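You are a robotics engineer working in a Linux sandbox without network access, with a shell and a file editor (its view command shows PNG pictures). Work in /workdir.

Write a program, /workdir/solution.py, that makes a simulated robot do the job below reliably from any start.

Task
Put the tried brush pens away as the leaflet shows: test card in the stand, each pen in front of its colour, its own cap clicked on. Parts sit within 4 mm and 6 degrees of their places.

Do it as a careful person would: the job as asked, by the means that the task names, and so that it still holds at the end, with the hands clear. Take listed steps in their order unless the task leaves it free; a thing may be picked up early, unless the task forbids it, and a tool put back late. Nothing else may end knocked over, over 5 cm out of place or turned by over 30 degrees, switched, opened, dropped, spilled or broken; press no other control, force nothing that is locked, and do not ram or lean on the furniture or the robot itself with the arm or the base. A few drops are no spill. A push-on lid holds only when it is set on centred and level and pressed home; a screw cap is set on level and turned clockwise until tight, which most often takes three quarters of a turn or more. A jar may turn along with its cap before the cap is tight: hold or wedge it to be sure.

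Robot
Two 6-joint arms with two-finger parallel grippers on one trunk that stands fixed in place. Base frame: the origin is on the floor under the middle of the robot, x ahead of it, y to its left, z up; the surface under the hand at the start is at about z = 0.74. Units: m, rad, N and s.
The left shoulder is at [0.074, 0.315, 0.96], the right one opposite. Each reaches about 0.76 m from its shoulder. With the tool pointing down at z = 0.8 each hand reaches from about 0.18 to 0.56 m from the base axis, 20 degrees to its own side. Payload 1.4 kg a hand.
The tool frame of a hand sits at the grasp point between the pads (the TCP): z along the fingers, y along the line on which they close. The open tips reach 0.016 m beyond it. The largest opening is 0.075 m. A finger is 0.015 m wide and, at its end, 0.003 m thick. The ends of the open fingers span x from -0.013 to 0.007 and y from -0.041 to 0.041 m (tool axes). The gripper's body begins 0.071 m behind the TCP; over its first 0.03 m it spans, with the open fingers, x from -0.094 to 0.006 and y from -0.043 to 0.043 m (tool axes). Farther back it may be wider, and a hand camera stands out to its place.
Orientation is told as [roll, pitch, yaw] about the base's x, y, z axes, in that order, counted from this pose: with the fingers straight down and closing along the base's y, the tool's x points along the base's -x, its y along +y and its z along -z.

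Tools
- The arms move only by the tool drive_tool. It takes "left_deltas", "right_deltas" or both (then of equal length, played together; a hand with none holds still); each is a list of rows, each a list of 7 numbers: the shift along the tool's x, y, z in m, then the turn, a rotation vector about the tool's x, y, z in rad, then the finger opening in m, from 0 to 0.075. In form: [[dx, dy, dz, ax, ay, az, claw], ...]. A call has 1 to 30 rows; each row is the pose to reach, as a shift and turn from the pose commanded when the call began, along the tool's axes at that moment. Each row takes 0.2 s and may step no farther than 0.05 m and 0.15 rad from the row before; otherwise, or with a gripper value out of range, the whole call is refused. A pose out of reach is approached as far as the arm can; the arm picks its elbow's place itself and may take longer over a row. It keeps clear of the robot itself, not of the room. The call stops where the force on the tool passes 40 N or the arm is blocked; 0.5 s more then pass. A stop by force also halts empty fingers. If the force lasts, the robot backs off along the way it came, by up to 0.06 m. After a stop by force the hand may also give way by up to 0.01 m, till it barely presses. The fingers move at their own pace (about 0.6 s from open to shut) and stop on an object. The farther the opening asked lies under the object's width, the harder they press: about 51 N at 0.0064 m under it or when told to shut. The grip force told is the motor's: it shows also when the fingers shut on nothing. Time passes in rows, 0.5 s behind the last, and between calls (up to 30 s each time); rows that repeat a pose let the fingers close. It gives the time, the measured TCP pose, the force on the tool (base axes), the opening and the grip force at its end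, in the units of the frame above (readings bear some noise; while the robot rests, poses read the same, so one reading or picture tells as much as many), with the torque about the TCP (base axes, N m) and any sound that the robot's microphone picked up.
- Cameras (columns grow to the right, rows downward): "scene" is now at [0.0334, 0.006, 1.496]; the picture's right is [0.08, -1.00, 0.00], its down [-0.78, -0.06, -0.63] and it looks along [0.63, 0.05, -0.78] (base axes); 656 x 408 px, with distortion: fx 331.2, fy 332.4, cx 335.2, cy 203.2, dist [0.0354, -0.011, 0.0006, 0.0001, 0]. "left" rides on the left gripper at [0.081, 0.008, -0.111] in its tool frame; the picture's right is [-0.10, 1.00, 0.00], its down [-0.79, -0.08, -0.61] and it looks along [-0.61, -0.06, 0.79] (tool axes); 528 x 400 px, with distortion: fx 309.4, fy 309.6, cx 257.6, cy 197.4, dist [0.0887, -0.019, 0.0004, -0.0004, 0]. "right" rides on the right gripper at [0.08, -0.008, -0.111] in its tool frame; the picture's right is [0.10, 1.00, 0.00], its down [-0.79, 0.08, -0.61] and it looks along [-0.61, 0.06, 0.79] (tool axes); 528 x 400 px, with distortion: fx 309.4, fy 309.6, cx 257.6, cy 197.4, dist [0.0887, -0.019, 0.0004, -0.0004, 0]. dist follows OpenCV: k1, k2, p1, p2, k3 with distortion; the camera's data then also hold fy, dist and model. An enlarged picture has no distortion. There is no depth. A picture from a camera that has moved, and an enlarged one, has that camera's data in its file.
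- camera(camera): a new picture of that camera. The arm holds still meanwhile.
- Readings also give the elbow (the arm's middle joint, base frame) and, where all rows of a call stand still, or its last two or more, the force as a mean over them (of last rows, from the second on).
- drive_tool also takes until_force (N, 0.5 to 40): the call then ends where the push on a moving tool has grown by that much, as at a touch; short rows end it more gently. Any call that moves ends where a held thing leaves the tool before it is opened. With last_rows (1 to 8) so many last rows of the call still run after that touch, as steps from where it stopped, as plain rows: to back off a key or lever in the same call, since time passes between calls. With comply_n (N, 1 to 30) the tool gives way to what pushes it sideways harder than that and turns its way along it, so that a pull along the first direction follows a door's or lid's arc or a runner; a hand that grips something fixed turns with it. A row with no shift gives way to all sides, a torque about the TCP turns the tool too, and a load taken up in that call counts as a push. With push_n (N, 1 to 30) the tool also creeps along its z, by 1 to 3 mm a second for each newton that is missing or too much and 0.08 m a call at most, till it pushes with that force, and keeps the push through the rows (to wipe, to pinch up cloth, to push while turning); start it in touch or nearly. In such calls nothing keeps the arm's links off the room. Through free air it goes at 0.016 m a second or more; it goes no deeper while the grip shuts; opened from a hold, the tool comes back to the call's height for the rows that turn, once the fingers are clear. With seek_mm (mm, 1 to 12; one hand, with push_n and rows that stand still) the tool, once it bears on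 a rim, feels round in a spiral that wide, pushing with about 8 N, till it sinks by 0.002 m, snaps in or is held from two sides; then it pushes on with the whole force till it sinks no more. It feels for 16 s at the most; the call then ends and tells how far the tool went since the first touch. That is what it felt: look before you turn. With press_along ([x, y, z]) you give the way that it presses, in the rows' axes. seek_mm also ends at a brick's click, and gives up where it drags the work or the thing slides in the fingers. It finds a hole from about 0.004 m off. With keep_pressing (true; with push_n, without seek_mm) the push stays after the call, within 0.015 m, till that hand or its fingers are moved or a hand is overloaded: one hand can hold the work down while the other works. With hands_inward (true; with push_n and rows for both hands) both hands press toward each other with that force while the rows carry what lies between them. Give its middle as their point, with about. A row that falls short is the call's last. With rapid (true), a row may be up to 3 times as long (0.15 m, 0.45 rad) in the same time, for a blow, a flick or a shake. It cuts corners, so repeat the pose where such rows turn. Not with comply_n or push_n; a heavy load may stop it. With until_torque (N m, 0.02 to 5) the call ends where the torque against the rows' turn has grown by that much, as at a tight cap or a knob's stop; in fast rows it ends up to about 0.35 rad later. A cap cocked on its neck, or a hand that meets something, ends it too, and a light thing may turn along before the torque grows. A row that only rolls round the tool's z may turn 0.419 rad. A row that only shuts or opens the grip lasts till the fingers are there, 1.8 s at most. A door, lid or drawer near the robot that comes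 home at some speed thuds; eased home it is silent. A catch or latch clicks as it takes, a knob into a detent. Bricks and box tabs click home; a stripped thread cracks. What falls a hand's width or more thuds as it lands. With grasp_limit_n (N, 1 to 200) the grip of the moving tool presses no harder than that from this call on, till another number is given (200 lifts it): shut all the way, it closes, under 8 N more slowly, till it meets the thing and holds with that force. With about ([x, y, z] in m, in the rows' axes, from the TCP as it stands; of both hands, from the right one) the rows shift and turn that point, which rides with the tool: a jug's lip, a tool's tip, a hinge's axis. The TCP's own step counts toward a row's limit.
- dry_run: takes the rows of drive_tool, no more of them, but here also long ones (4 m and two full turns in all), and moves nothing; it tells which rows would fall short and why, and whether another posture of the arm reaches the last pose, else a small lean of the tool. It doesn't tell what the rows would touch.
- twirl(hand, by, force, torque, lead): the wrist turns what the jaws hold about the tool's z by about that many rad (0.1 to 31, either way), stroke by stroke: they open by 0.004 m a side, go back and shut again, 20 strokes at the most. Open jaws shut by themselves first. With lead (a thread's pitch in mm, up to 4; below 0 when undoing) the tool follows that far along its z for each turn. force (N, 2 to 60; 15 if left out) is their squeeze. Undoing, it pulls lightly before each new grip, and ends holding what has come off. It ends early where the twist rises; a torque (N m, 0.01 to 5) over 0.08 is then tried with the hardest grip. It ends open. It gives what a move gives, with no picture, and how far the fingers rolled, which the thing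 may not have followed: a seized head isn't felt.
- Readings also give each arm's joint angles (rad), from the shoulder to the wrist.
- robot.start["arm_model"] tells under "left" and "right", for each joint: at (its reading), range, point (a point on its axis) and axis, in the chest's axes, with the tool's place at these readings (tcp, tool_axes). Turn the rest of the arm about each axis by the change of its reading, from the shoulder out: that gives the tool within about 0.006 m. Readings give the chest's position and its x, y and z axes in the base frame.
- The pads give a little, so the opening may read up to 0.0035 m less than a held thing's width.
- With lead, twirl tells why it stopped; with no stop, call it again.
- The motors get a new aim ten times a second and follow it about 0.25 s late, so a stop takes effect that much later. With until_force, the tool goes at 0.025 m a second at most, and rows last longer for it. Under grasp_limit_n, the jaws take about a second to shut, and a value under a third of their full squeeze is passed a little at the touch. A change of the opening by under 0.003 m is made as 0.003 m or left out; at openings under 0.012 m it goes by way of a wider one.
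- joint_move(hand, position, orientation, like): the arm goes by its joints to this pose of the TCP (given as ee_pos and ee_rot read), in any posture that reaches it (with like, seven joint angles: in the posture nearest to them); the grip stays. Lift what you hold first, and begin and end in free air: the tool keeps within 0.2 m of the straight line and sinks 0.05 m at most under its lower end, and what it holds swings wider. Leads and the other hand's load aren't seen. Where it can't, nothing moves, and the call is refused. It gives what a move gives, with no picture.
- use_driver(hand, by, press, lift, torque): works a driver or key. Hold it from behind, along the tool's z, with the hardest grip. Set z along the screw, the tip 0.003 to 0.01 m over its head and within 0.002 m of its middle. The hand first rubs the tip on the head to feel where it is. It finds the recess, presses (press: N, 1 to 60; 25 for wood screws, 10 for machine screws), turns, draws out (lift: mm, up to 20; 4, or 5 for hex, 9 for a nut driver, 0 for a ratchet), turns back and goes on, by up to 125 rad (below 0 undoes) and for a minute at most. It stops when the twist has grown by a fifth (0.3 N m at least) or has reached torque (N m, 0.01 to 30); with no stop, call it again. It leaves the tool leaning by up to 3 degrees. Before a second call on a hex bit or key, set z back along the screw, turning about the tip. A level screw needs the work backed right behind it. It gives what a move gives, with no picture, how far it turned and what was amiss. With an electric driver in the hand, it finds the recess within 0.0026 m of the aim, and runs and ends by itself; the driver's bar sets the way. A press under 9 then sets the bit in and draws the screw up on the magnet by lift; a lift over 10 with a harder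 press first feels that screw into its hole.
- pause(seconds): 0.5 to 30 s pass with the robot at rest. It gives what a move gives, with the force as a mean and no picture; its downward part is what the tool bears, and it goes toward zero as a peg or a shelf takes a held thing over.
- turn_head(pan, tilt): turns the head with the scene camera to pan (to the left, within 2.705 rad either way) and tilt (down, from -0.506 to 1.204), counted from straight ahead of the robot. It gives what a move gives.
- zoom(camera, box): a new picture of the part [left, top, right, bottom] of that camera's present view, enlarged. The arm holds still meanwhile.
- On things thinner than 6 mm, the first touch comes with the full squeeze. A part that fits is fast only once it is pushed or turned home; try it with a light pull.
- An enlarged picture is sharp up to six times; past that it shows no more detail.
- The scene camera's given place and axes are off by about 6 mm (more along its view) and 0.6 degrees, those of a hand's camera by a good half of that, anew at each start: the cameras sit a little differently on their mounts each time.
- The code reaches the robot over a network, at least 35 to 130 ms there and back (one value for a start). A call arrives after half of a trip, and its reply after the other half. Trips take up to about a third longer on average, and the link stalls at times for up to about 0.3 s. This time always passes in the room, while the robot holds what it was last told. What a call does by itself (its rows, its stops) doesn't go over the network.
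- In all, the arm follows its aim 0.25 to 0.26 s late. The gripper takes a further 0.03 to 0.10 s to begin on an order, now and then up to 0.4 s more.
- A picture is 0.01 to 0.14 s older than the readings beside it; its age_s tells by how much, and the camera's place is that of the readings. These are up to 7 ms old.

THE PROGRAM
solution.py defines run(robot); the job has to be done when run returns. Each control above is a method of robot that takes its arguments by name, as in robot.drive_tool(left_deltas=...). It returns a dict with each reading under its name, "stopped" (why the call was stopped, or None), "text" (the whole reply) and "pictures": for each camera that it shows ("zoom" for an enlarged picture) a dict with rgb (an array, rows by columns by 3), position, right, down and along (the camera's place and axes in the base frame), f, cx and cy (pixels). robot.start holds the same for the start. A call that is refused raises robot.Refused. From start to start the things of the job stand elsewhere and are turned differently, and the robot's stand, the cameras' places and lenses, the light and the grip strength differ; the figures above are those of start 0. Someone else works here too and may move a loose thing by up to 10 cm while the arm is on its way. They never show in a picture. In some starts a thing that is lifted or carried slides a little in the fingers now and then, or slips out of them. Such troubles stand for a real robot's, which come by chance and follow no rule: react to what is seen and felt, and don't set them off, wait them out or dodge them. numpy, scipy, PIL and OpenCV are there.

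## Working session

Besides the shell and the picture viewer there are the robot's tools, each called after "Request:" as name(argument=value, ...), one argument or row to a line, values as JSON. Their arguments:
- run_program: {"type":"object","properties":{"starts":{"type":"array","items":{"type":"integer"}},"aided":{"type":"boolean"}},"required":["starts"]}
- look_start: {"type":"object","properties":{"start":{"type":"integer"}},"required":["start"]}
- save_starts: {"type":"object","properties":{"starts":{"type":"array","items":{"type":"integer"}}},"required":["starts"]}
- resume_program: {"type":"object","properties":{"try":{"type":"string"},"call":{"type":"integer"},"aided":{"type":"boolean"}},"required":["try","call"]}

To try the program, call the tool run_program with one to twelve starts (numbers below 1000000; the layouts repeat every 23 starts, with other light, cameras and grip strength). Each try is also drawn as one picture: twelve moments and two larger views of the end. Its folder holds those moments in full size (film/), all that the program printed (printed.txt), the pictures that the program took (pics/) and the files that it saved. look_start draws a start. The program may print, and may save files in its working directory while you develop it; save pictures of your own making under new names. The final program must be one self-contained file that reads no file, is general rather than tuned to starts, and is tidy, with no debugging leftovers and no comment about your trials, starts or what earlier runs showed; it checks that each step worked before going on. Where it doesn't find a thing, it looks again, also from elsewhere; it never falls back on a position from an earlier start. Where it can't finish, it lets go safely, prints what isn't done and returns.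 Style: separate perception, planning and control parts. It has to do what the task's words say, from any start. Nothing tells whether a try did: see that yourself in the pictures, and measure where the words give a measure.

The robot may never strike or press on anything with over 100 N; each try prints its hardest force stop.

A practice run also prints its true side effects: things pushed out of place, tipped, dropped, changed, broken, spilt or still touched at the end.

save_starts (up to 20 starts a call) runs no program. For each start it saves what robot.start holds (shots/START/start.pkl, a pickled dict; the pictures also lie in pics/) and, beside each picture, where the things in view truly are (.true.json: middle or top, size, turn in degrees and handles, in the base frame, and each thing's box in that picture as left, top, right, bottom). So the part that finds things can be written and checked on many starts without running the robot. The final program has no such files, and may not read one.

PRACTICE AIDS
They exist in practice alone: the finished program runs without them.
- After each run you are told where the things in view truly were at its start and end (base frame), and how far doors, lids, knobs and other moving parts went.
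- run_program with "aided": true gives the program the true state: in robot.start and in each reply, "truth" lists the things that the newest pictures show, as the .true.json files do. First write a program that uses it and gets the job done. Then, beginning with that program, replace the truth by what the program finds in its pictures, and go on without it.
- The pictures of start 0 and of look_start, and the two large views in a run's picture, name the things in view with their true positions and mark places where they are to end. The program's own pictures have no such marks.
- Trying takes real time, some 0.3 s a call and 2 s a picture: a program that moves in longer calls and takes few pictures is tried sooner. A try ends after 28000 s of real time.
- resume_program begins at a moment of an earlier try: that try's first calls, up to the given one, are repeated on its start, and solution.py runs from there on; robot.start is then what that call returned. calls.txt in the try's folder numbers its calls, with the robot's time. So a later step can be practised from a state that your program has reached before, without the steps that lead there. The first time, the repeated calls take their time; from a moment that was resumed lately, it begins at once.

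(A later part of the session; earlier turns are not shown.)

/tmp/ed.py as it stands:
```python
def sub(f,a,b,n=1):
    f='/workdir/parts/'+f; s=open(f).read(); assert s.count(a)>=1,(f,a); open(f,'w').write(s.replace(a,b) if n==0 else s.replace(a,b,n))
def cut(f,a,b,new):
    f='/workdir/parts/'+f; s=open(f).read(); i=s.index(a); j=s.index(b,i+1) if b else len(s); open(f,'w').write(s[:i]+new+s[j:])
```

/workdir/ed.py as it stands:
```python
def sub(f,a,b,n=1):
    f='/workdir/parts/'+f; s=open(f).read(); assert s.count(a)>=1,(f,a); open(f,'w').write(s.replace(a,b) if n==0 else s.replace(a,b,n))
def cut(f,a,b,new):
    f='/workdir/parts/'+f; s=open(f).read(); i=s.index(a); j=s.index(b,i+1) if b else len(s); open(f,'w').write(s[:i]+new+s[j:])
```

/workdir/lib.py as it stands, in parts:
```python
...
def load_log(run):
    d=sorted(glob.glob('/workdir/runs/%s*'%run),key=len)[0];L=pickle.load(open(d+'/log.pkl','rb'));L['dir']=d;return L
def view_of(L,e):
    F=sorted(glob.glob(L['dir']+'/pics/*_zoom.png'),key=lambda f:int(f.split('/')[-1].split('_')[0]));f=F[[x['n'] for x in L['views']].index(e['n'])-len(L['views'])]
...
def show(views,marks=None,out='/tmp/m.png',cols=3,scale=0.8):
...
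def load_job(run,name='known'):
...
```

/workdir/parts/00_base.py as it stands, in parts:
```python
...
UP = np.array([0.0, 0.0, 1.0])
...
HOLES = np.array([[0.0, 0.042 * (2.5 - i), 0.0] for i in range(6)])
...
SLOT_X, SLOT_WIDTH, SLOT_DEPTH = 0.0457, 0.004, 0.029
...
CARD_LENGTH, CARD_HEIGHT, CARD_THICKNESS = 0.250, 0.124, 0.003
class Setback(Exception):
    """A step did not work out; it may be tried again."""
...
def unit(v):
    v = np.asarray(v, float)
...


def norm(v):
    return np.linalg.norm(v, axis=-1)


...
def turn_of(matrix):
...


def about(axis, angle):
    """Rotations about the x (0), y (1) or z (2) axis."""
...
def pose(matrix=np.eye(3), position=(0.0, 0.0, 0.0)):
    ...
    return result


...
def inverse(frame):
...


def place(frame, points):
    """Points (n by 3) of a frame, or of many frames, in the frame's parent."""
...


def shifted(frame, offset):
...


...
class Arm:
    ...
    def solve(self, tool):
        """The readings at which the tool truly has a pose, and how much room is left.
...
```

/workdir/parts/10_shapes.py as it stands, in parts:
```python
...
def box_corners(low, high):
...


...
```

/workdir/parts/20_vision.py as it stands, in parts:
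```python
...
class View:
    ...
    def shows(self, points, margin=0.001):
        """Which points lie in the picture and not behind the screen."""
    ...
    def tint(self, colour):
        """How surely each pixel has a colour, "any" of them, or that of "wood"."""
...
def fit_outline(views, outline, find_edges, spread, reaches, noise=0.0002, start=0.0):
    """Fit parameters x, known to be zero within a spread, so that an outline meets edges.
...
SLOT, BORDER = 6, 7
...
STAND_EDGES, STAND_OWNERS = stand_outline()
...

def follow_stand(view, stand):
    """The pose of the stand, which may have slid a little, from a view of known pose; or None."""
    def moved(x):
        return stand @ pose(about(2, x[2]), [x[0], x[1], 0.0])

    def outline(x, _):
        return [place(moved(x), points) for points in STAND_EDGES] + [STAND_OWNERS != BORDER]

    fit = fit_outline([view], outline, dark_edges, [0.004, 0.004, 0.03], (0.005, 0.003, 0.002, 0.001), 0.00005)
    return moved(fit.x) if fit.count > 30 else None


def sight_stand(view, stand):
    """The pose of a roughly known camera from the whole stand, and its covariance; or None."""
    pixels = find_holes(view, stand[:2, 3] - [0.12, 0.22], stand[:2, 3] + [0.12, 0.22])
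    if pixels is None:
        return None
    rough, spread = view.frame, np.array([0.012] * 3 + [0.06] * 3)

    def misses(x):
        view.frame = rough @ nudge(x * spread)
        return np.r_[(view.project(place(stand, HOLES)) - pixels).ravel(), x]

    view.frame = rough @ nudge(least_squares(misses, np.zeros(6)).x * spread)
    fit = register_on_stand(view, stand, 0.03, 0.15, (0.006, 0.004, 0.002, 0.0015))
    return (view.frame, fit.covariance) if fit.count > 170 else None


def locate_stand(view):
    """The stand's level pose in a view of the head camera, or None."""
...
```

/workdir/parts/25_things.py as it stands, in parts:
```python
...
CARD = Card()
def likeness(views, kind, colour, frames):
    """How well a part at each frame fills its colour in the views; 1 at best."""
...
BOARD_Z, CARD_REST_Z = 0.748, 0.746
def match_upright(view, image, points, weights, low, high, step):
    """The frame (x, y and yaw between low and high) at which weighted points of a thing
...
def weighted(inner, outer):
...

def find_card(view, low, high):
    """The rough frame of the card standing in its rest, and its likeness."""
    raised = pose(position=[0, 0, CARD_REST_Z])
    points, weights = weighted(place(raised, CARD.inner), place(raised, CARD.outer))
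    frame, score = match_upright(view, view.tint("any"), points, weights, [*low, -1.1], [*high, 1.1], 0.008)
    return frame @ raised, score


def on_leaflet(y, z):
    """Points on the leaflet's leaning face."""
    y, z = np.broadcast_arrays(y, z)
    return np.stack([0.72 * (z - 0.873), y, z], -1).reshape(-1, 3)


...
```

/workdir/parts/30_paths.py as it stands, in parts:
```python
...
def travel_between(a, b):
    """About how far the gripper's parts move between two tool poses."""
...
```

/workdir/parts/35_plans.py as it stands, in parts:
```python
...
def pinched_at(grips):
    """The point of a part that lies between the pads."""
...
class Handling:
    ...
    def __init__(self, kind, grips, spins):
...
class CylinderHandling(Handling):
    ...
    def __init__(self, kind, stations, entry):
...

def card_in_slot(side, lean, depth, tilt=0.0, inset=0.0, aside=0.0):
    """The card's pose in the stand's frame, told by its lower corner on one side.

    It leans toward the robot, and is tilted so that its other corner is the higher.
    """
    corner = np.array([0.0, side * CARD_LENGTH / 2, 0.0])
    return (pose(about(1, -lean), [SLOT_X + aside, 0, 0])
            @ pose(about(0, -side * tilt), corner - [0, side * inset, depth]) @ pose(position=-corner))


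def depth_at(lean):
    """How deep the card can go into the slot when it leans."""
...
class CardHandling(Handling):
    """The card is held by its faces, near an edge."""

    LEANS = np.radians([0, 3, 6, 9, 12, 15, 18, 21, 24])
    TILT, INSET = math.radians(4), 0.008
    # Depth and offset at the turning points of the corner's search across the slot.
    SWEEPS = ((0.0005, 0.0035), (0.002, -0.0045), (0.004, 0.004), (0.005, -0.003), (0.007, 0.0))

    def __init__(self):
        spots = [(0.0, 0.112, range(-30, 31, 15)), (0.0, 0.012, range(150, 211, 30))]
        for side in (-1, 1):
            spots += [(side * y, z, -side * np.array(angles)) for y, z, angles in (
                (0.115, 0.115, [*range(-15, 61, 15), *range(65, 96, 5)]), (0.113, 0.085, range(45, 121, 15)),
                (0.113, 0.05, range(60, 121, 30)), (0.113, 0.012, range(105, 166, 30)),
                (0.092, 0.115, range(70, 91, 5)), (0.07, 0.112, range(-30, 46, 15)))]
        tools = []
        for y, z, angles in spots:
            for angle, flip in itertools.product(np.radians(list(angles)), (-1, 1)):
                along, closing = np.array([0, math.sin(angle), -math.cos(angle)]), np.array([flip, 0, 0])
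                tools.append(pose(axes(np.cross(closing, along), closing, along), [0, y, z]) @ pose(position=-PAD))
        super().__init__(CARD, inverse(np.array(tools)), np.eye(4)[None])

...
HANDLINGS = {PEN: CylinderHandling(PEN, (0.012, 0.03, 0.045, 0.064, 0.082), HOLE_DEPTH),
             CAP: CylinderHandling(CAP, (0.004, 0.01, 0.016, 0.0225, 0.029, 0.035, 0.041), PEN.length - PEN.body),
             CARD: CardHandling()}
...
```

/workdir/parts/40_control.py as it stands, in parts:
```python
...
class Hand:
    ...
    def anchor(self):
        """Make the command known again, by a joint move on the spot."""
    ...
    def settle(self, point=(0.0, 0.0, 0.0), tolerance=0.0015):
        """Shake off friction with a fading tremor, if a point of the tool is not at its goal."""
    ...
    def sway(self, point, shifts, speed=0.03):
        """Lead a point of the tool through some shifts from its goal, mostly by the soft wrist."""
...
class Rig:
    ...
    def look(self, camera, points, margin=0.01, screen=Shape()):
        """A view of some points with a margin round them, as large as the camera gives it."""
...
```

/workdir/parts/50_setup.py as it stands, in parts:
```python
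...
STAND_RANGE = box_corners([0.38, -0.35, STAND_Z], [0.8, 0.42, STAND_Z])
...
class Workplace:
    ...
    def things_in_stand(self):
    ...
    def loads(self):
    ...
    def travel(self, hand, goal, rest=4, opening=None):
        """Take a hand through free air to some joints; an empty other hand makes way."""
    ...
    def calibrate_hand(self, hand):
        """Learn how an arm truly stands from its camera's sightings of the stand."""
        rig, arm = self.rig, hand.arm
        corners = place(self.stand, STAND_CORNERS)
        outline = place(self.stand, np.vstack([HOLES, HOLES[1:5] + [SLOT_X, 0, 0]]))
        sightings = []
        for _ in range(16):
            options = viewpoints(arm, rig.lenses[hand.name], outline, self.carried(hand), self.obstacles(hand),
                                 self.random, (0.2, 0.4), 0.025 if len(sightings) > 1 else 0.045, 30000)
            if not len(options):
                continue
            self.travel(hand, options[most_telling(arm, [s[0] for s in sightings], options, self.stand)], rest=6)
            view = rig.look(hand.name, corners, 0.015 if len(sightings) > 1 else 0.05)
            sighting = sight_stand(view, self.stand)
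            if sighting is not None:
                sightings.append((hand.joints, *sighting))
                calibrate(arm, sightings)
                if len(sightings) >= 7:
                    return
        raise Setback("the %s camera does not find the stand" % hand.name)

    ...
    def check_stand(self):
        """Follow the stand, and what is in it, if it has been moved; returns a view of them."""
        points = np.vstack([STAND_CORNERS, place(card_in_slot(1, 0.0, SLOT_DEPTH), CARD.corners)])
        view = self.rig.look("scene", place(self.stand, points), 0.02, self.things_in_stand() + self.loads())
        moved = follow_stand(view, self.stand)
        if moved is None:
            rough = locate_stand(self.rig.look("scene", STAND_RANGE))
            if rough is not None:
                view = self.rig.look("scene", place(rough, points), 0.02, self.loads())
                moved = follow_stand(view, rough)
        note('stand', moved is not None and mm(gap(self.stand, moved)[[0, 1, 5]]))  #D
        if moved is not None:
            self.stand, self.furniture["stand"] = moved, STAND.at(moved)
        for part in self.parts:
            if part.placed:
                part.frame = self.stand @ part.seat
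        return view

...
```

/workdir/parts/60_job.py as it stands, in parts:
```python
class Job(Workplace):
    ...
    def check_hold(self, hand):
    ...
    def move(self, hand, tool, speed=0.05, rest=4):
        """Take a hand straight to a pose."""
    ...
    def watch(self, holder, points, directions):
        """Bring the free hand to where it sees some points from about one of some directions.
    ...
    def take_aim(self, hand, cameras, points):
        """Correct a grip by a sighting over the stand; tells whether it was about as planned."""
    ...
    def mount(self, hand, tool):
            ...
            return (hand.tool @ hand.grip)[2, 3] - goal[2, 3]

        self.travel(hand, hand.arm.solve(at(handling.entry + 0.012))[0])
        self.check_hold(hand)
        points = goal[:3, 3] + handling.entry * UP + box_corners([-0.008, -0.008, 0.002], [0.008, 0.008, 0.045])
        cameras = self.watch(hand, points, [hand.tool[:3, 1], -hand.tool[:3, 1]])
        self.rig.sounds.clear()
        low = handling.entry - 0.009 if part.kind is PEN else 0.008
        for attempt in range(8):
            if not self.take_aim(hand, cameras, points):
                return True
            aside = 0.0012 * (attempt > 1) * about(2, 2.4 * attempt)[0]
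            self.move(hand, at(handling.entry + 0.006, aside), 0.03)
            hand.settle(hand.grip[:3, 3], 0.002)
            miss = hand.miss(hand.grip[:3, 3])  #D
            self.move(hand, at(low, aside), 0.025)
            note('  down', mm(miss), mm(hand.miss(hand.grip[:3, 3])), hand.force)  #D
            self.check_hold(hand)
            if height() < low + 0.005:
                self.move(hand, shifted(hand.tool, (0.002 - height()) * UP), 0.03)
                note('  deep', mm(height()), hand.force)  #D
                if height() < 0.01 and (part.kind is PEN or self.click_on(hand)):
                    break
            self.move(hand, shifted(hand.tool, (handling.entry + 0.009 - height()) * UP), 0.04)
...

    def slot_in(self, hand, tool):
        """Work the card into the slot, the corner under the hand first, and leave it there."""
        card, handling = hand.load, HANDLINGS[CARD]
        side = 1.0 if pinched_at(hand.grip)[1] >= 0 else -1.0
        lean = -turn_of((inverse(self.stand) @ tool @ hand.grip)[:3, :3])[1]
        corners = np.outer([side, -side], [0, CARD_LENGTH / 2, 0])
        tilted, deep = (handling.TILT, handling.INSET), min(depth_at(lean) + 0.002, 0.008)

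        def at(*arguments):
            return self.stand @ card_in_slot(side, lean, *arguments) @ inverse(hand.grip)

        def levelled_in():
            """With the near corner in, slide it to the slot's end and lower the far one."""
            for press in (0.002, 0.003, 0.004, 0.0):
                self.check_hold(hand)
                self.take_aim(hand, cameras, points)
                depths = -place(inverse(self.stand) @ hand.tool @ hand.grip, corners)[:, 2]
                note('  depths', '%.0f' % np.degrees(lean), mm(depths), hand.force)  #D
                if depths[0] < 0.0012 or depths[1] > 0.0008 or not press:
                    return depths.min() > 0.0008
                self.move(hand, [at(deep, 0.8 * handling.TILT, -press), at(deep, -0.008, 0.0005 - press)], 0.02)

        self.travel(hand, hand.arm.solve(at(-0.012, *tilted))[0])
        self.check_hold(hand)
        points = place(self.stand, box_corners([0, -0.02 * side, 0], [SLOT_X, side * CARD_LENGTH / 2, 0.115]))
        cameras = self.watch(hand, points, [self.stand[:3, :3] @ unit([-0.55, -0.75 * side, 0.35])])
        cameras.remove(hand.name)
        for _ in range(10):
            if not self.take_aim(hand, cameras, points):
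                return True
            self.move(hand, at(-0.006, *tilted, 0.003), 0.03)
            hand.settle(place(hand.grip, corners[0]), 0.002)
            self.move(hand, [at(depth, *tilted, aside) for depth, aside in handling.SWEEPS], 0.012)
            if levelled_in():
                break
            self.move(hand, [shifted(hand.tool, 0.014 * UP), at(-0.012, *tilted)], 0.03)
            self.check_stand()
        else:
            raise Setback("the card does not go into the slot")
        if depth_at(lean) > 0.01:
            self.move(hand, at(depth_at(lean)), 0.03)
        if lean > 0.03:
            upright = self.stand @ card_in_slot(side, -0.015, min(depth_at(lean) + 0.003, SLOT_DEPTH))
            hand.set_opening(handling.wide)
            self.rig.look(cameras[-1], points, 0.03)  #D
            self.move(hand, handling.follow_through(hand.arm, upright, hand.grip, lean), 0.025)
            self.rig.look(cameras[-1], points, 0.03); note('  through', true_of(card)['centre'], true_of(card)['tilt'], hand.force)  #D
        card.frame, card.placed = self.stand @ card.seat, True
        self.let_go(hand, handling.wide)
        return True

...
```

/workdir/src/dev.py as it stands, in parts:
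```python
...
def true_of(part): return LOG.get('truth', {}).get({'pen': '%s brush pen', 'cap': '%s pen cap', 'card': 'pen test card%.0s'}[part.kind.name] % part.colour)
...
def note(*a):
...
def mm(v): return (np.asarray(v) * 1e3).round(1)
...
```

```bash
cd /workdir && cat > /tmp/p1.py <<'EOF'
from ed import *
cut('60_job.py', "    def slot_in(self, hand, tool):", "        if depth_at(lean) > 0.01:", '''    def slot_in(self, hand, tool):
        """Work the card into the slot, the corner under the hand first, and leave it there."""
        card, handling = hand.load, HANDLINGS[CARD]
        side = 1.0 if pinched_at(hand.grip)[1] >= 0 else -1.0
        lean = -turn_of((inverse(self.stand) @ tool @ hand.grip)[:3, :3])[1]
        corners = np.outer([side, -side], [0, CARD_LENGTH / 2, 0])
        tilted, deep = (handling.TILT, handling.INSET), min(0.7 * depth_at(lean), 0.006)

        def at(*arguments):
            return self.stand @ card_in_slot(side, lean, *arguments) @ inverse(hand.grip)

        def aimed():
            """Hold the near corner over the slot; False if the grip calls for a new plan."""
            for sighting in range(4):
                before = place(hand.grip, corners[0])
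                if not self.take_aim(hand, cameras, points) and not sighting:
                    return False
                self.move(hand, at(-0.007, *tilted), 0.03)
                if norm(place(hand.grip, corners[0]) - before) < 0.003:
                    break
            return True

        def levelled_in():
            """With the near corner in, slide it to the slot's end and lower the far one."""
            for press in (0.0005, 0.0015, 0.0025, None):
                self.check_hold(hand)
                self.check_stand()
                self.take_aim(hand, cameras, points)
                ends = place(inverse(self.stand) @ hand.tool @ hand.grip, corners)
                inside = -ends[:, 2] > 0.0008
                note('  depths', '%.0f' % np.degrees(lean), mm(-ends[:, 2]), mm(ends[:, 0] - SLOT_X))  #D
                if inside[1] or not inside[0] or press is None:
                    return inside.all() and abs(ends[:, 0] - SLOT_X).max() < 0.003
                self.move(hand, [at(deep, 0.8 * handling.TILT, -press), at(deep, -0.008, 0.0005 - press)], 0.02)
                hand.settle(tolerance=0.0)

        self.travel(hand, hand.arm.solve(at(-0.012, *tilted))[0])
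        self.check_hold(hand)
        points = place(self.stand, box_corners([0, -0.06 * side, 0], [SLOT_X, side * CARD_LENGTH / 2, 0.115]))
        cameras = self.watch(hand, points, [self.stand[:3, :3] @ unit([-0.55, -0.75 * side, 0.35])])
        cameras.remove(hand.name)
        for widening in (1.0, 1.15, 1.3) * 3:
            hand.anchor()
            self.move(hand, at(-0.012, *tilted), 0.03)
            if not aimed():
                return True
            self.move(hand, at(-0.003, *tilted), 0.02, rest=0)
            hand.sway(place(hand.grip, corners[0]), handling.SWEEPS * [widening, 1, 1] @ self.stand[:3, :3].T)
            if levelled_in():
                break
            self.move(hand, shifted(hand.tool, 0.016 * (hand.tool @ hand.grip)[:3, 2]), 0.03)
            self.move(hand, at(-0.012, *tilted), 0.03, rest=0)
        else:
            raise Setback("the card does not go into the slot")
''')
sub('60_job.py', "; note('  through', true_of(card)['centre'], true_of(card)['tilt'], hand.force)  #D", "; note('  through', true_of(card) and (true_of(card)['centre'], true_of(card)['tilt']), hand.force)  #D")
cut('35_plans.py', "    TILT, INSET = math.radians(4)", "\n    def __init__(self):\n        spots", '''    TILT, INSET = math.radians(1.5), 0.002
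    # The turning points of the lower corner's search across the slot, from just over it.
    SWEEPS = np.array([[4, 0, -3.5], [-10, 0, -5], [9, 0, -6], [-11, 0, -7.5], [0, 0, -8]]) / 1000
''')
sub('35_plans.py', "def card_in_slot(side, lean, depth, tilt=0.0, inset=0.0, aside=0.0):", "def card_in_slot(side, lean, depth, tilt=0.0, inset=0.0):")
sub('35_plans.py', "[SLOT_X + aside, 0, 0]", "[SLOT_X, 0, 0]")
EOF
PYTHONPATH=. python3 /tmp/p1.py && ls runs/021_* -d && sed -n '/cap/,$p' runs/021_start230/notes.txt | grep -A14 "pick .* cap" | tail -48 | cut -c1-170
```

```text
runs/021_start230
runs/021_start231
runs/021_start235
runs/021_start237
runs/021_start248
runs/021_start249
runs/021_start250
runs/021_start251
#461 942s DONE green cap True ([0.531, 0.108, 0.87], 0)
#466 952s stand [-0. -0. -0.]
#467 952s state 467
#470 960s   seen True (array([-1.4, -2.5, -2.9]), 'err[ 0 -3 -1] tilt 0.4/0')
#470 960s pick blue cap left 0.05 phi-150 s41 0.033 dip 60
#473 968s   close_in left miss [-4.  -0.6 -1.7]
#477 972s   grip phi-150 s43 -> phi-151 s42 1 0.98 err[2 0 0] tilt 1.1/1
#477 972s mount left 0.04 phi-151 s42
#482 982s   sight l1.8:40/44 s2.7:8/35 r2.1:34/45 1 [-1.9  0.8  0.7  0.9 17.3 -0.6] err[-2  5  5] tilt 1.0/1
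#485 990s   down [-1.6  0.1 -1.9] [ 0.3  0.7 -1.3] [-2.5  1.8 -2.4]
#487 993s   press 10 [ 1.5 -0.9 11.2] [] ([0.53, 0.066, 0.871], 2)
#488 995s   press 16 [ 1.3 -0.5 18.4] [] ([0.531, 0.066, 0.871], 2)
#489 996s   press 21 [ 0.4  0.9 21.5] ['snap'] ([0.53, 0.066, 0.87], 2)
#492 1002s   left ([0.532, 0.066, 0.87], 0)
#492 1002s DONE blue cap True ([0.532, 0.066, 0.87], 0)
#497 1011s stand [-0.   0.   0.1]
#498 1011s state 498
#501 1019s   seen True (array([ 1.2,  2. , -2.1]), 'err[1 2 0] tilt 0.1/0')
#501 1019s pick purple cap right 0.06 phi-135 s41 0.033 dip 45
#504 1027s   close_in right miss [2.  1.2 2. ]
#508 1031s   grip phi-135 s39 -> phi-135 s38 1 0.96 err[2 2 1] tilt 0.1/1
#508 1031s mount right 0.03 phi-135 s38
#513 1041s   sight r0.9:38/41 s2.7:13/17 l2.0:32/35 1 [  0.6  -0.3  -0.8  -0.7 -13.5   0.8] err[1 1 0] tilt 0.8/1
#516 1049s   down [-2.   0.4 -1.7] [-1.3 -0.4 -5.1] [-2.1 -2.2  0.1]
#520 1052s   sight r0.9:36/41 s2.7:12/17 l2.0:32/35 1 [-0.1  0.2 -0.1 -0.1 -4.3  0. ] err[1 1 0] tilt 0.9/1
#523 1060s   down [-1.2 -0.1 -2.6] [-0.1  0.5 -4.8] [2.5 1.3 0.5]
#525 1064s   press 10 [ 2.3 -0.1 12.1] [] ([0.53, 0.023, 0.871], 1)
#526 1065s   press 16 [-1.5 -1.1 14.6] ['snap'] ([0.53, 0.024, 0.87], 1)
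#529 1071s   left ([0.531, 0.025, 0.87], 0)
#529 1071s DONE purple cap True ([0.531, 0.025, 0.87], 0)
#534 1081s stand [0.  0.  0.1]
#535 1081s state 535
#539 1092s   seen True (array([-0.8, -1.1,  0.4]), 'err[ 0 -3 -2] tilt 90.4/90')
#539 1092s pick orange cap left 2.80 phi90 s4 0.033 dip 90
#542 1100s   close_in left miss [ 1.7 -3.9  1.3]
#546 1104s   grip phi90 s5 -> phi92 s2 1 0.96 err[2 0 1] tilt 88.3/90
#546 1104s hand over left 2.11 phi-120 s35
#552 1122s   grip phi92 s2 -> phi90 s3 1 0.88 err[ 4 -1  2] tilt 91.5/92
#555 1129s   close_in right miss [0.2 1.1 2.8]
#561 1134s   grip phi-120 s35 -> phi-120 s37 1 0.86 err[ 4 -1  0] tilt 91.7/92
#561 1134s mount right 1.14 phi-120 s37
#567 1151s   sight r1.8:38/43 s2.7:0/0 l2.0:31/33 1 [-0.2 -0.1  0.2  0.1  4.8 -0.2] err[ 4 -2  0] tilt 0.5/0
#570 1159s   down [-0.   0.3  4.4] [2.5 2.2 4.9] [-3.4 -4.3  0.5]
#572 1162s   press 10 [ 0.9 -0.6 11.6] [] ([0.528, 0.189, 0.871], 0)
#573 1164s   press 16 [-0.4 -1.2 17.4] [] ([0.531, 0.189, 0.87], 1)
#574 1165s   press 21 [ 0.3  0.3 22.1] ['snap'] ([0.53, 0.19, 0.87], 1)
#577 1170s   left ([0.532, 0.192, 0.87], 0)
#577 1170s DONE orange cap True ([0.532, 0.192, 0.87], 0)
```

```bash
cd /workdir && cat lib.py
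```

```text
import glob,pickle,sys,json,time
for _f in sorted(glob.glob('/workdir/parts/*.py')): exec(compile(open(_f).read(),_f,'exec'))
np.set_printoptions(precision=4,suppress=True,linewidth=170)
from PIL import Image
def load_log(run):
    d=sorted(glob.glob('/workdir/runs/%s*'%run),key=len)[0];L=pickle.load(open(d+'/log.pkl','rb'));L['dir']=d;return L
def view_of(L,e):
    F=sorted(glob.glob(L['dir']+'/pics/*_zoom.png'),key=lambda f:int(f.split('/')[-1].split('_')[0]));f=F[[x['n'] for x in L['views']].index(e['n'])-len(L['views'])]
    v=View(dict(e['pic'],rgb=np.array(Image.open(f).convert('RGB'))),e['frame'],e['white'],Shape(*e['screen']),e['camera']);v.n=e['n'];return v
def show(views,marks=None,out='/tmp/m.png',cols=3,scale=0.8):
    ims=[]
    for k,v in enumerate(views):
        im=np.ascontiguousarray((v.rgb*235).clip(0,255).astype('u1'))
        if marks:
            for P,c in marks(k,v):
                for p in v.project(np.reshape(P,(-1,3))):
                    if abs(p).max()<5000: cv2.circle(im,tuple((p*8).round().astype(int)),9,c,-1,cv2.LINE_AA,3)
        cv2.putText(im,str(getattr(v,'n',k)),(3,16),0,0.55,(255,0,255),1);ims.append(cv2.resize(im,None,fx=scale,fy=scale,interpolation=cv2.INTER_AREA))
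    h=max(i.shape[0] for i in ims);w=max(i.shape[1] for i in ims);M=np.zeros((h*((len(ims)+cols-1)//cols),w*min(cols,len(ims)),3),'u1')
    for k,i in enumerate(ims): M[k//cols*h:k//cols*h+i.shape[0],k%cols*w:k%cols*w+i.shape[1]]=i
    cv2.imwrite(out,M[...,::-1])
import os
if os.path.exists('/tmp/m.png'): os.remove('/tmp/m.png')
class _U(pickle.Unpickler):
    def persistent_load(self,k): return globals()[k]
def load_job(run,name='known'):
    d=sorted(glob.glob('/workdir/runs/%s*'%run),key=len)[0];return _U(open(d+'/state_%s.pkl'%name,'rb')).load()[0]
```

```bash
cd /workdir && grep -n "def aimed\|SWEEPS" parts/*.py && for r in 021_start230 021_start237 021_start248; do grep "s stand" runs/$r/notes.txt | cut -d' ' -f1,4- | tr '\n' ' '; echo; done
```

```text
parts/35_plans.py:180:    SWEEPS = np.array([[4, 0, -3.5], [-10, 0, -5], [9, 0, -6], [-11, 0, -7.5], [0, 0, -8]]) / 1000
parts/60_job.py:292:        def aimed():
parts/60_job.py:328:            hand.sway(place(hand.grip, corners[0]), handling.SWEEPS * [widening, 1, 1] @ self.stand[:3, :3].T)
#48 [-0.   0.   0.2] #49 [-0.  -0.  -0.1] #68 [ 0.  -0.  -0.1] #106 [-0.5 -0.6 -5.2] #145 [0.  0.  0.3] #186 [-0.  0. -0.] #226 [-0.   0.   0.1] #267 [ 0.1 -0.  -0.7] #317 [-0.2 -0.1  0.9] #366 [-0.   0.  -0.4] #397 [0. 0. 0.] #434 False #466 [-0. -0. -0.] #497 [-0.   0.   0.1] #534 [0.  0.  0.1] #582 [0.  0.  0.1] 
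#46 [ 0.1 -0.   0.2] #47 [-0. -0.  0.] #73 [ 0.  0. -0.] #108 [-0.1 -0.   0.2] #149 [0.  0.  0.1] #187 [-0. -0.  0.] #252 [-0.   0.   0.5] #291 [-0.  -0.   0.4] #339 [-0.1  0.  -0.7] #393 False #421 False #448 False #480 False #509 False #569 False #627 False 
#46 [-0.  -0.   0.1] #47 [ 0. -0.  0.] #66 [ 0.  0. -0.] #98 [-0.1  0.  -0.2] #137 [ 0.  0. -0.] #177 [ 0. -0. -0.] #216 [-0.   0.   0.5] #257 [-0.  -0.   0.3] #303 [-0.1  0.  -0.2] #342 False #354 False #372 False #390 False #432 False #462 [-0.   0.  -0.3] #529 False #598 False #641 False #672 False 
```

```bash
cd /workdir && cat > t27.py <<'EOF'
from lib import *
import re
Vs=[];marks=[]
for r,ns in (('021_start237',(393,627)),('021_start248',(342,672))):
    L=load_log(r); 
    for n in ns:
        st=sorted([int(re.findall(r'state_(\d+)',f)[0]) for f in glob.glob(L['dir']+'/state_*.pkl')])
        job=load_job(r,str(max(s for s in st if s<n)))
        es=[e for e in L['views'] if n-3<=e['n']<=n and e['camera']=='scene']
        print([e['n'] for e in es]); v=view_of(L,es[0]); Vs.append(v); marks.append(place(job.stand,STAND_EDGES[0]))
show(Vs,lambda k,v:[(marks[k][v.shows(marks[k])],(255,0,0))],cols=2,scale=1.0)
EOF
OMP_NUM_THREADS=1 python3 t27.py
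```

```text
[392, 393]
[626, 627]
[341, 342]
[671, 672]
```

View /tmp/m.png

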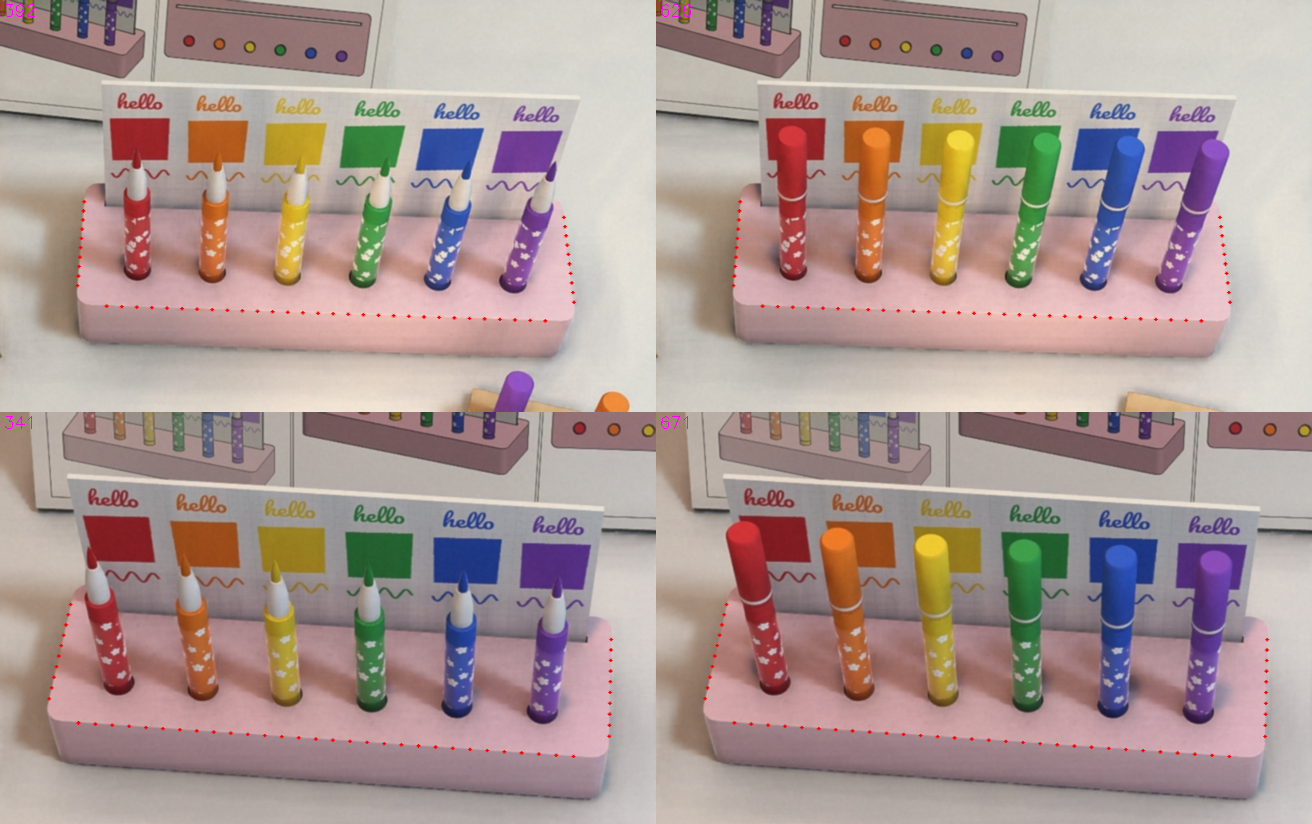

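```bash
cd /workdir && cat > /tmp/p2.py <<'EOF'
from ed import *
cut('20_vision.py', "def follow_stand(view, stand):", "def sight_stand(", '''def follow_stand(view, stand):
    """The pose of the stand, which may have slid a little, from a view of known pose; or None.

    Where the holes and the slot are filled, its border has to do.
    """
    def moved(x):
        return stand @ pose(about(2, x[2]), [x[0], x[1], 0.0])

    def outline(x, _):
        return [place(moved(x), points) for points in STAND_EDGES] + [wanted]

    for wanted, edges, least in ((STAND_OWNERS != BORDER, dark_edges, 40), (STAND_OWNERS == BORDER, any_edges, 34)):
        fit = fit_outline([view], outline, edges, [0.004, 0.004, 0.03], (0.005, 0.003, 0.002, 0.001), 0.00005)
        if fit.count > least:
            return moved(fit.x)
    return None


''')
cut('25_things.py', "def find_card(view, low, high):", "def on_leaflet(", '''def find_card(view, low, high, height=CARD_REST_Z):
    """The rough frame of the card standing at a height, and its likeness."""
    raised = pose(position=height * UP)
    points, weights = weighted(place(raised, CARD.inner), place(raised, CARD.outer))
    frame, score = match_upright(view, view.tint("any"), points, weights, [*low, -1.1], [*high, 1.1], 0.008)
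    return frame @ raised, score


''')
EOF
PYTHONPATH=. python3 /tmp/p2.py; cat > t27.py <<'EOF'
from lib import *
import re
rnd=np.random.default_rng(0)
for d in sorted(glob.glob('runs/021_*')):
    r=d.split('/')[1]; L=load_log(r); out=[]
    st=sorted([int(re.findall(r'state_(\d+)',f)[0]) for f in glob.glob(L['dir']+'/state_*.pkl')])
    for line in open(d+'/notes.txt'):
        m=re.match(r'#(\d+) \S+ stand (.*)',line)
        if not m or int(m[1])<st[0]: continue
        n=int(m[1]); job=load_job(r,str(max(s for s in st if s<n)))
        if sum(p.placed for p in job.pens)<4: continue
        F='False' in m[2]
        e=[e for e in L['views'] if e['n']==n-F][0]; v=view_of(L,e)
        res=[]
        for k in range(4):
            S=job.stand@pose(about(2,rnd.uniform(-.015,.015)*(k>0)),np.r_[rnd.uniform(-.003,.003,2)*(k>0),0]); M=follow_stand(v,S)
            res.append(-1 if M is None else norm(place(M,HOLES)-place(job.stand,HOLES)).max()*1e3)
        s='%.1f/%.1f'%(res[0],max(res[1:]) if min(res)>=0 else -1)
        if F:
            w=view_of(L,[e for e in L['views'] if e['n']==n][0]); c=(job.stand@job.card.seat)
            f,sc=find_card(w,c[:2,3]-.12,c[:2,3]+.12,c[2,3]); R=f@inverse(job.card.seat); M=follow_stand(v,R)
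            s+='[%.2f %.0f>%s]'%(sc,norm(place(R,HOLES)-place(job.stand,HOLES)).max()*1e3,'None' if M is None else '%.1f'%(norm(place(M,HOLES)-place(job.stand,HOLES)).max()*1e3))
        out.append(s)
    print(r,*out)
EOF
OMP_NUM_THREADS=1 python3 t27.py
```

```text
021_start230 0.3/0.3 0.1/0.1 0.0/0.0 0.2/0.2[0.91 3>0.2] 0.0/0.0 0.0/0.0 0.0/0.0 0.0/0.0
021_start231 0.1/0.1[0.99 7>0.1] 0.1/0.1[1.00 7>0.1] 0.1/0.1[0.97 7>0.1] 0.1/0.1[0.96 6>0.1] 0.1/0.1[0.92 7>0.1] 0.1/0.1[0.89 7>0.1] 0.1/0.1[0.85 7>0.1] 0.1/0.1[0.85 7>0.1] 0.2/0.2[0.82 6>0.2] 0.2/0.2[0.82 6>0.2] 0.2/0.2[0.82 7>0.2]
021_start235 0.2/0.2 0.3/0.3[0.96 5>0.3] 0.4/0.4 0.0/0.0 0.1/0.1 0.0/0.0 0.0/0.0 0.1/0.1 0.0/0.0
021_start237 0.2/0.2 0.3/0.3[0.99 6>0.3] 0.3/0.3[0.95 6>0.3] 0.3/0.3[0.91 6>0.3] 0.3/0.3[0.90 6>0.3] 0.3/0.3[0.86 6>0.3] 0.3/0.3[0.82 6>0.3] 0.3/0.3[0.80 6>0.3]
021_start248 0.1/0.1 0.4/0.4[0.98 5>0.4] 0.4/0.4[0.98 5>0.4] 0.4/0.4[0.98 5>0.4] 0.3/0.3[0.98 5>0.4] 0.3/0.3[0.98 5>0.3] 0.1/0.1 0.4/0.4[0.92 5>0.4] 0.3/0.3[0.88 3>0.3] 0.4/0.4[0.85 4>0.4] 0.3/0.4[0.81 4>0.4]
021_start249 0.1/0.1 0.1/0.1 0.1/0.1[0.95 4>0.1] 0.0/0.0 0.0/0.0 0.0/0.0 0.0/0.0 0.0/0.0
021_start250 0.2/0.2[0.95 5>0.2] 0.2/0.2[0.95 5>0.2] 0.2/0.2[0.95 5>0.2] 0.2/0.2[0.95 5>0.2] 0.2/0.2[0.95 5>0.2] 0.2/0.2[0.95 5>0.2] 0.2/0.2[0.95 5>0.2] 0.2/0.2[0.95 5>0.2] 0.2/0.2[0.95 5>0.2] 0.2/0.2[0.91 5>0.2] 0.2/0.2[0.87 5>0.2] 0.2/0.2[0.83 5>0.2] 0.2/0.2[0.82 5>0.2] 0.2/0.2[0.82 5>0.2]
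021_start251 0.5/0.5 0.3/0.3[0.98 2>0.3] 0.3/0.3[0.97 3>0.3] 0.3/0.3[0.93 2>0.3] 0.3/0.3[0.89 2>0.3] 0.3/0.3[0.85 2>0.3] 0.1/0.1 0.0/0.0 0.0/0.0 0.0/0.0
```

```bash
cd /workdir && cat > /tmp/p3.py <<'EOF'
from ed import *
sub('20_vision.py', "    for wanted, edges, least in ((STAND_OWNERS != BORDER, dark_edges, 40), (STAND_OWNERS == BORDER, any_edges, 34)):",
    "    for wanted, edges in ((STAND_OWNERS != BORDER, dark_edges), (STAND_OWNERS == BORDER, any_edges)):")
sub('20_vision.py', "if fit.count > least:", "if fit.count > 38:")
sub('50_setup.py', '''            rough = locate_stand(self.rig.look("scene", STAND_RANGE))
            if rough is not None:
                view = self.rig.look("scene", place(rough, points), 0.02, self.loads())
                moved = follow_stand(view, rough)
''', '''            wide = self.rig.look("scene", STAND_RANGE)
            rough = locate_stand(wide)
            if rough is None and self.card.placed:
                *near, height = self.card.frame[:3, 3]
                rough = find_card(wide, np.subtract(near, 0.12), np.add(near, 0.12), height)[0] @ inverse(self.card.seat)
            if rough is not None:
                contents = (self.things_in_stand() + self.loads()).at(rough @ inverse(self.stand))
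                view = self.rig.look("scene", place(rough, points), 0.02, contents)
                moved = follow_stand(view, rough)
''')
sub('50_setup.py', "contents = (self.things_in_stand() + self.loads()).at(rough @ inverse(self.stand))\n                view = self.rig.look(\"scene\", place(rough, points), 0.02, contents)",
 "contents = self.things_in_stand().at(rough @ inverse(self.stand))\n                view = self.rig.look(\"scene\", place(rough, points), 0.02, contents + self.loads())")
sub('60_job.py', '''        for attempt in range(8):
            if not self.take_aim(hand, cameras, points):
                return True
''', '''        for attempt in range(8):
            if attempt:
                hand.anchor()
            self.check_stand()
            planned, goal = goal, self.stand @ part.seat
            if travel_between(planned, goal) > 0.008 or not self.take_aim(hand, cameras, points):
                return True
''')
sub('60_job.py', '''            if not aimed():
                return True
''', '''            planned = self.stand
            self.check_stand()
            if travel_between(planned, self.stand) > 0.008 or not aimed():
                return True
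''')
EOF
PYTHONPATH=. python3 /tmp/p3.py; OMP_NUM_THREADS=1 python3 t27.py | cut -c1-150; grep -n "class Shape" -A45 parts/10_shapes.py | grep -n "def at" -A8; ./build.sh e12.py 14000; free -m
```

```text
021_start230 0.3/0.3 0.1/0.1 0.0/0.0 0.2/0.2[0.91 3>0.2] 0.0/0.0 0.0/0.0 0.0/0.0 0.0/0.0
021_start231 0.1/0.1[0.99 7>0.1] 0.1/0.1[1.00 7>0.1] 0.1/0.1[0.97 7>0.1] 0.1/0.1[0.96 6>0.1] 0.1/0.1[0.92 7>0.1] 0.1/0.1[0.89 7>0.1] 0.1/0.1[0.85 7>0.
021_start235 0.1/0.1 0.3/0.3[0.96 5>0.3] 0.4/0.4 0.0/0.0 0.1/0.1 0.0/0.0 0.0/0.0 0.1/0.1 0.0/0.0
021_start237 0.2/0.2 0.3/0.3[0.99 6>0.3] 0.3/0.3[0.95 6>0.3] 0.3/0.3[0.91 6>0.3] 0.3/0.3[0.90 6>0.3] 0.3/0.3[0.86 6>0.3] 0.3/0.3[0.82 6>0.3] 0.3/0.3[0
021_start248 0.1/0.1 0.4/0.4[0.98 5>0.4] 0.4/0.4[0.98 5>0.4] 0.4/0.4[0.98 5>0.4] 0.3/0.3[0.98 5>0.4] 0.3/0.3[0.98 5>0.3] 0.1/0.1 0.4/0.4[0.92 5>0.4] 0
021_start249 0.1/0.1 0.1/0.1 0.1/0.1[0.95 4>0.1] 0.0/0.0 0.0/0.0 0.0/0.0 0.0/0.0 0.0/0.0
021_start250 0.2/0.2[0.95 5>0.2] 0.2/0.2[0.95 5>0.2] 0.2/0.2[0.95 5>0.2] 0.2/0.2[0.95 5>0.2] 0.2/0.2[0.95 5>0.2] 0.2/0.2[0.95 5>0.2] 0.2/0.2[0.95 5>0.
021_start251 0.5/0.5 0.3/0.3[0.98 2>0.3] 0.3/0.3[0.97 3>0.3] 0.3/0.3[0.93 2>0.3] 0.3/0.3[0.89 2>0.3] 0.3/0.3[0.85 2>0.3] 0.1/0.1 0.0/0.0 0.0/0.0 0.0/0
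11:34-    def at(self, frame):
12-35-        normals = self.solids[..., :3] @ frame[:3, :3].T
13-36-        offsets = self.solids[..., 3] - normals @ frame[:3, 3]
14-37-        return Shape(np.concatenate([normals, offsets[..., None]], -1),
15-38-                     np.c_[place(frame, self.balls[:, :3]), self.balls[:, 3]])
16-39-
17-40-    def distance(self, points):
18-41-        """A lower bound of each point's distance to the solids; negative inside."""
19-42-        flat = points.reshape(-1, 3).T.astype(np.float32)
               total        used        free      shared  buff/cache   available
Mem:            3984         352        3026          13         844        3631
Swap:              0           0           0
```

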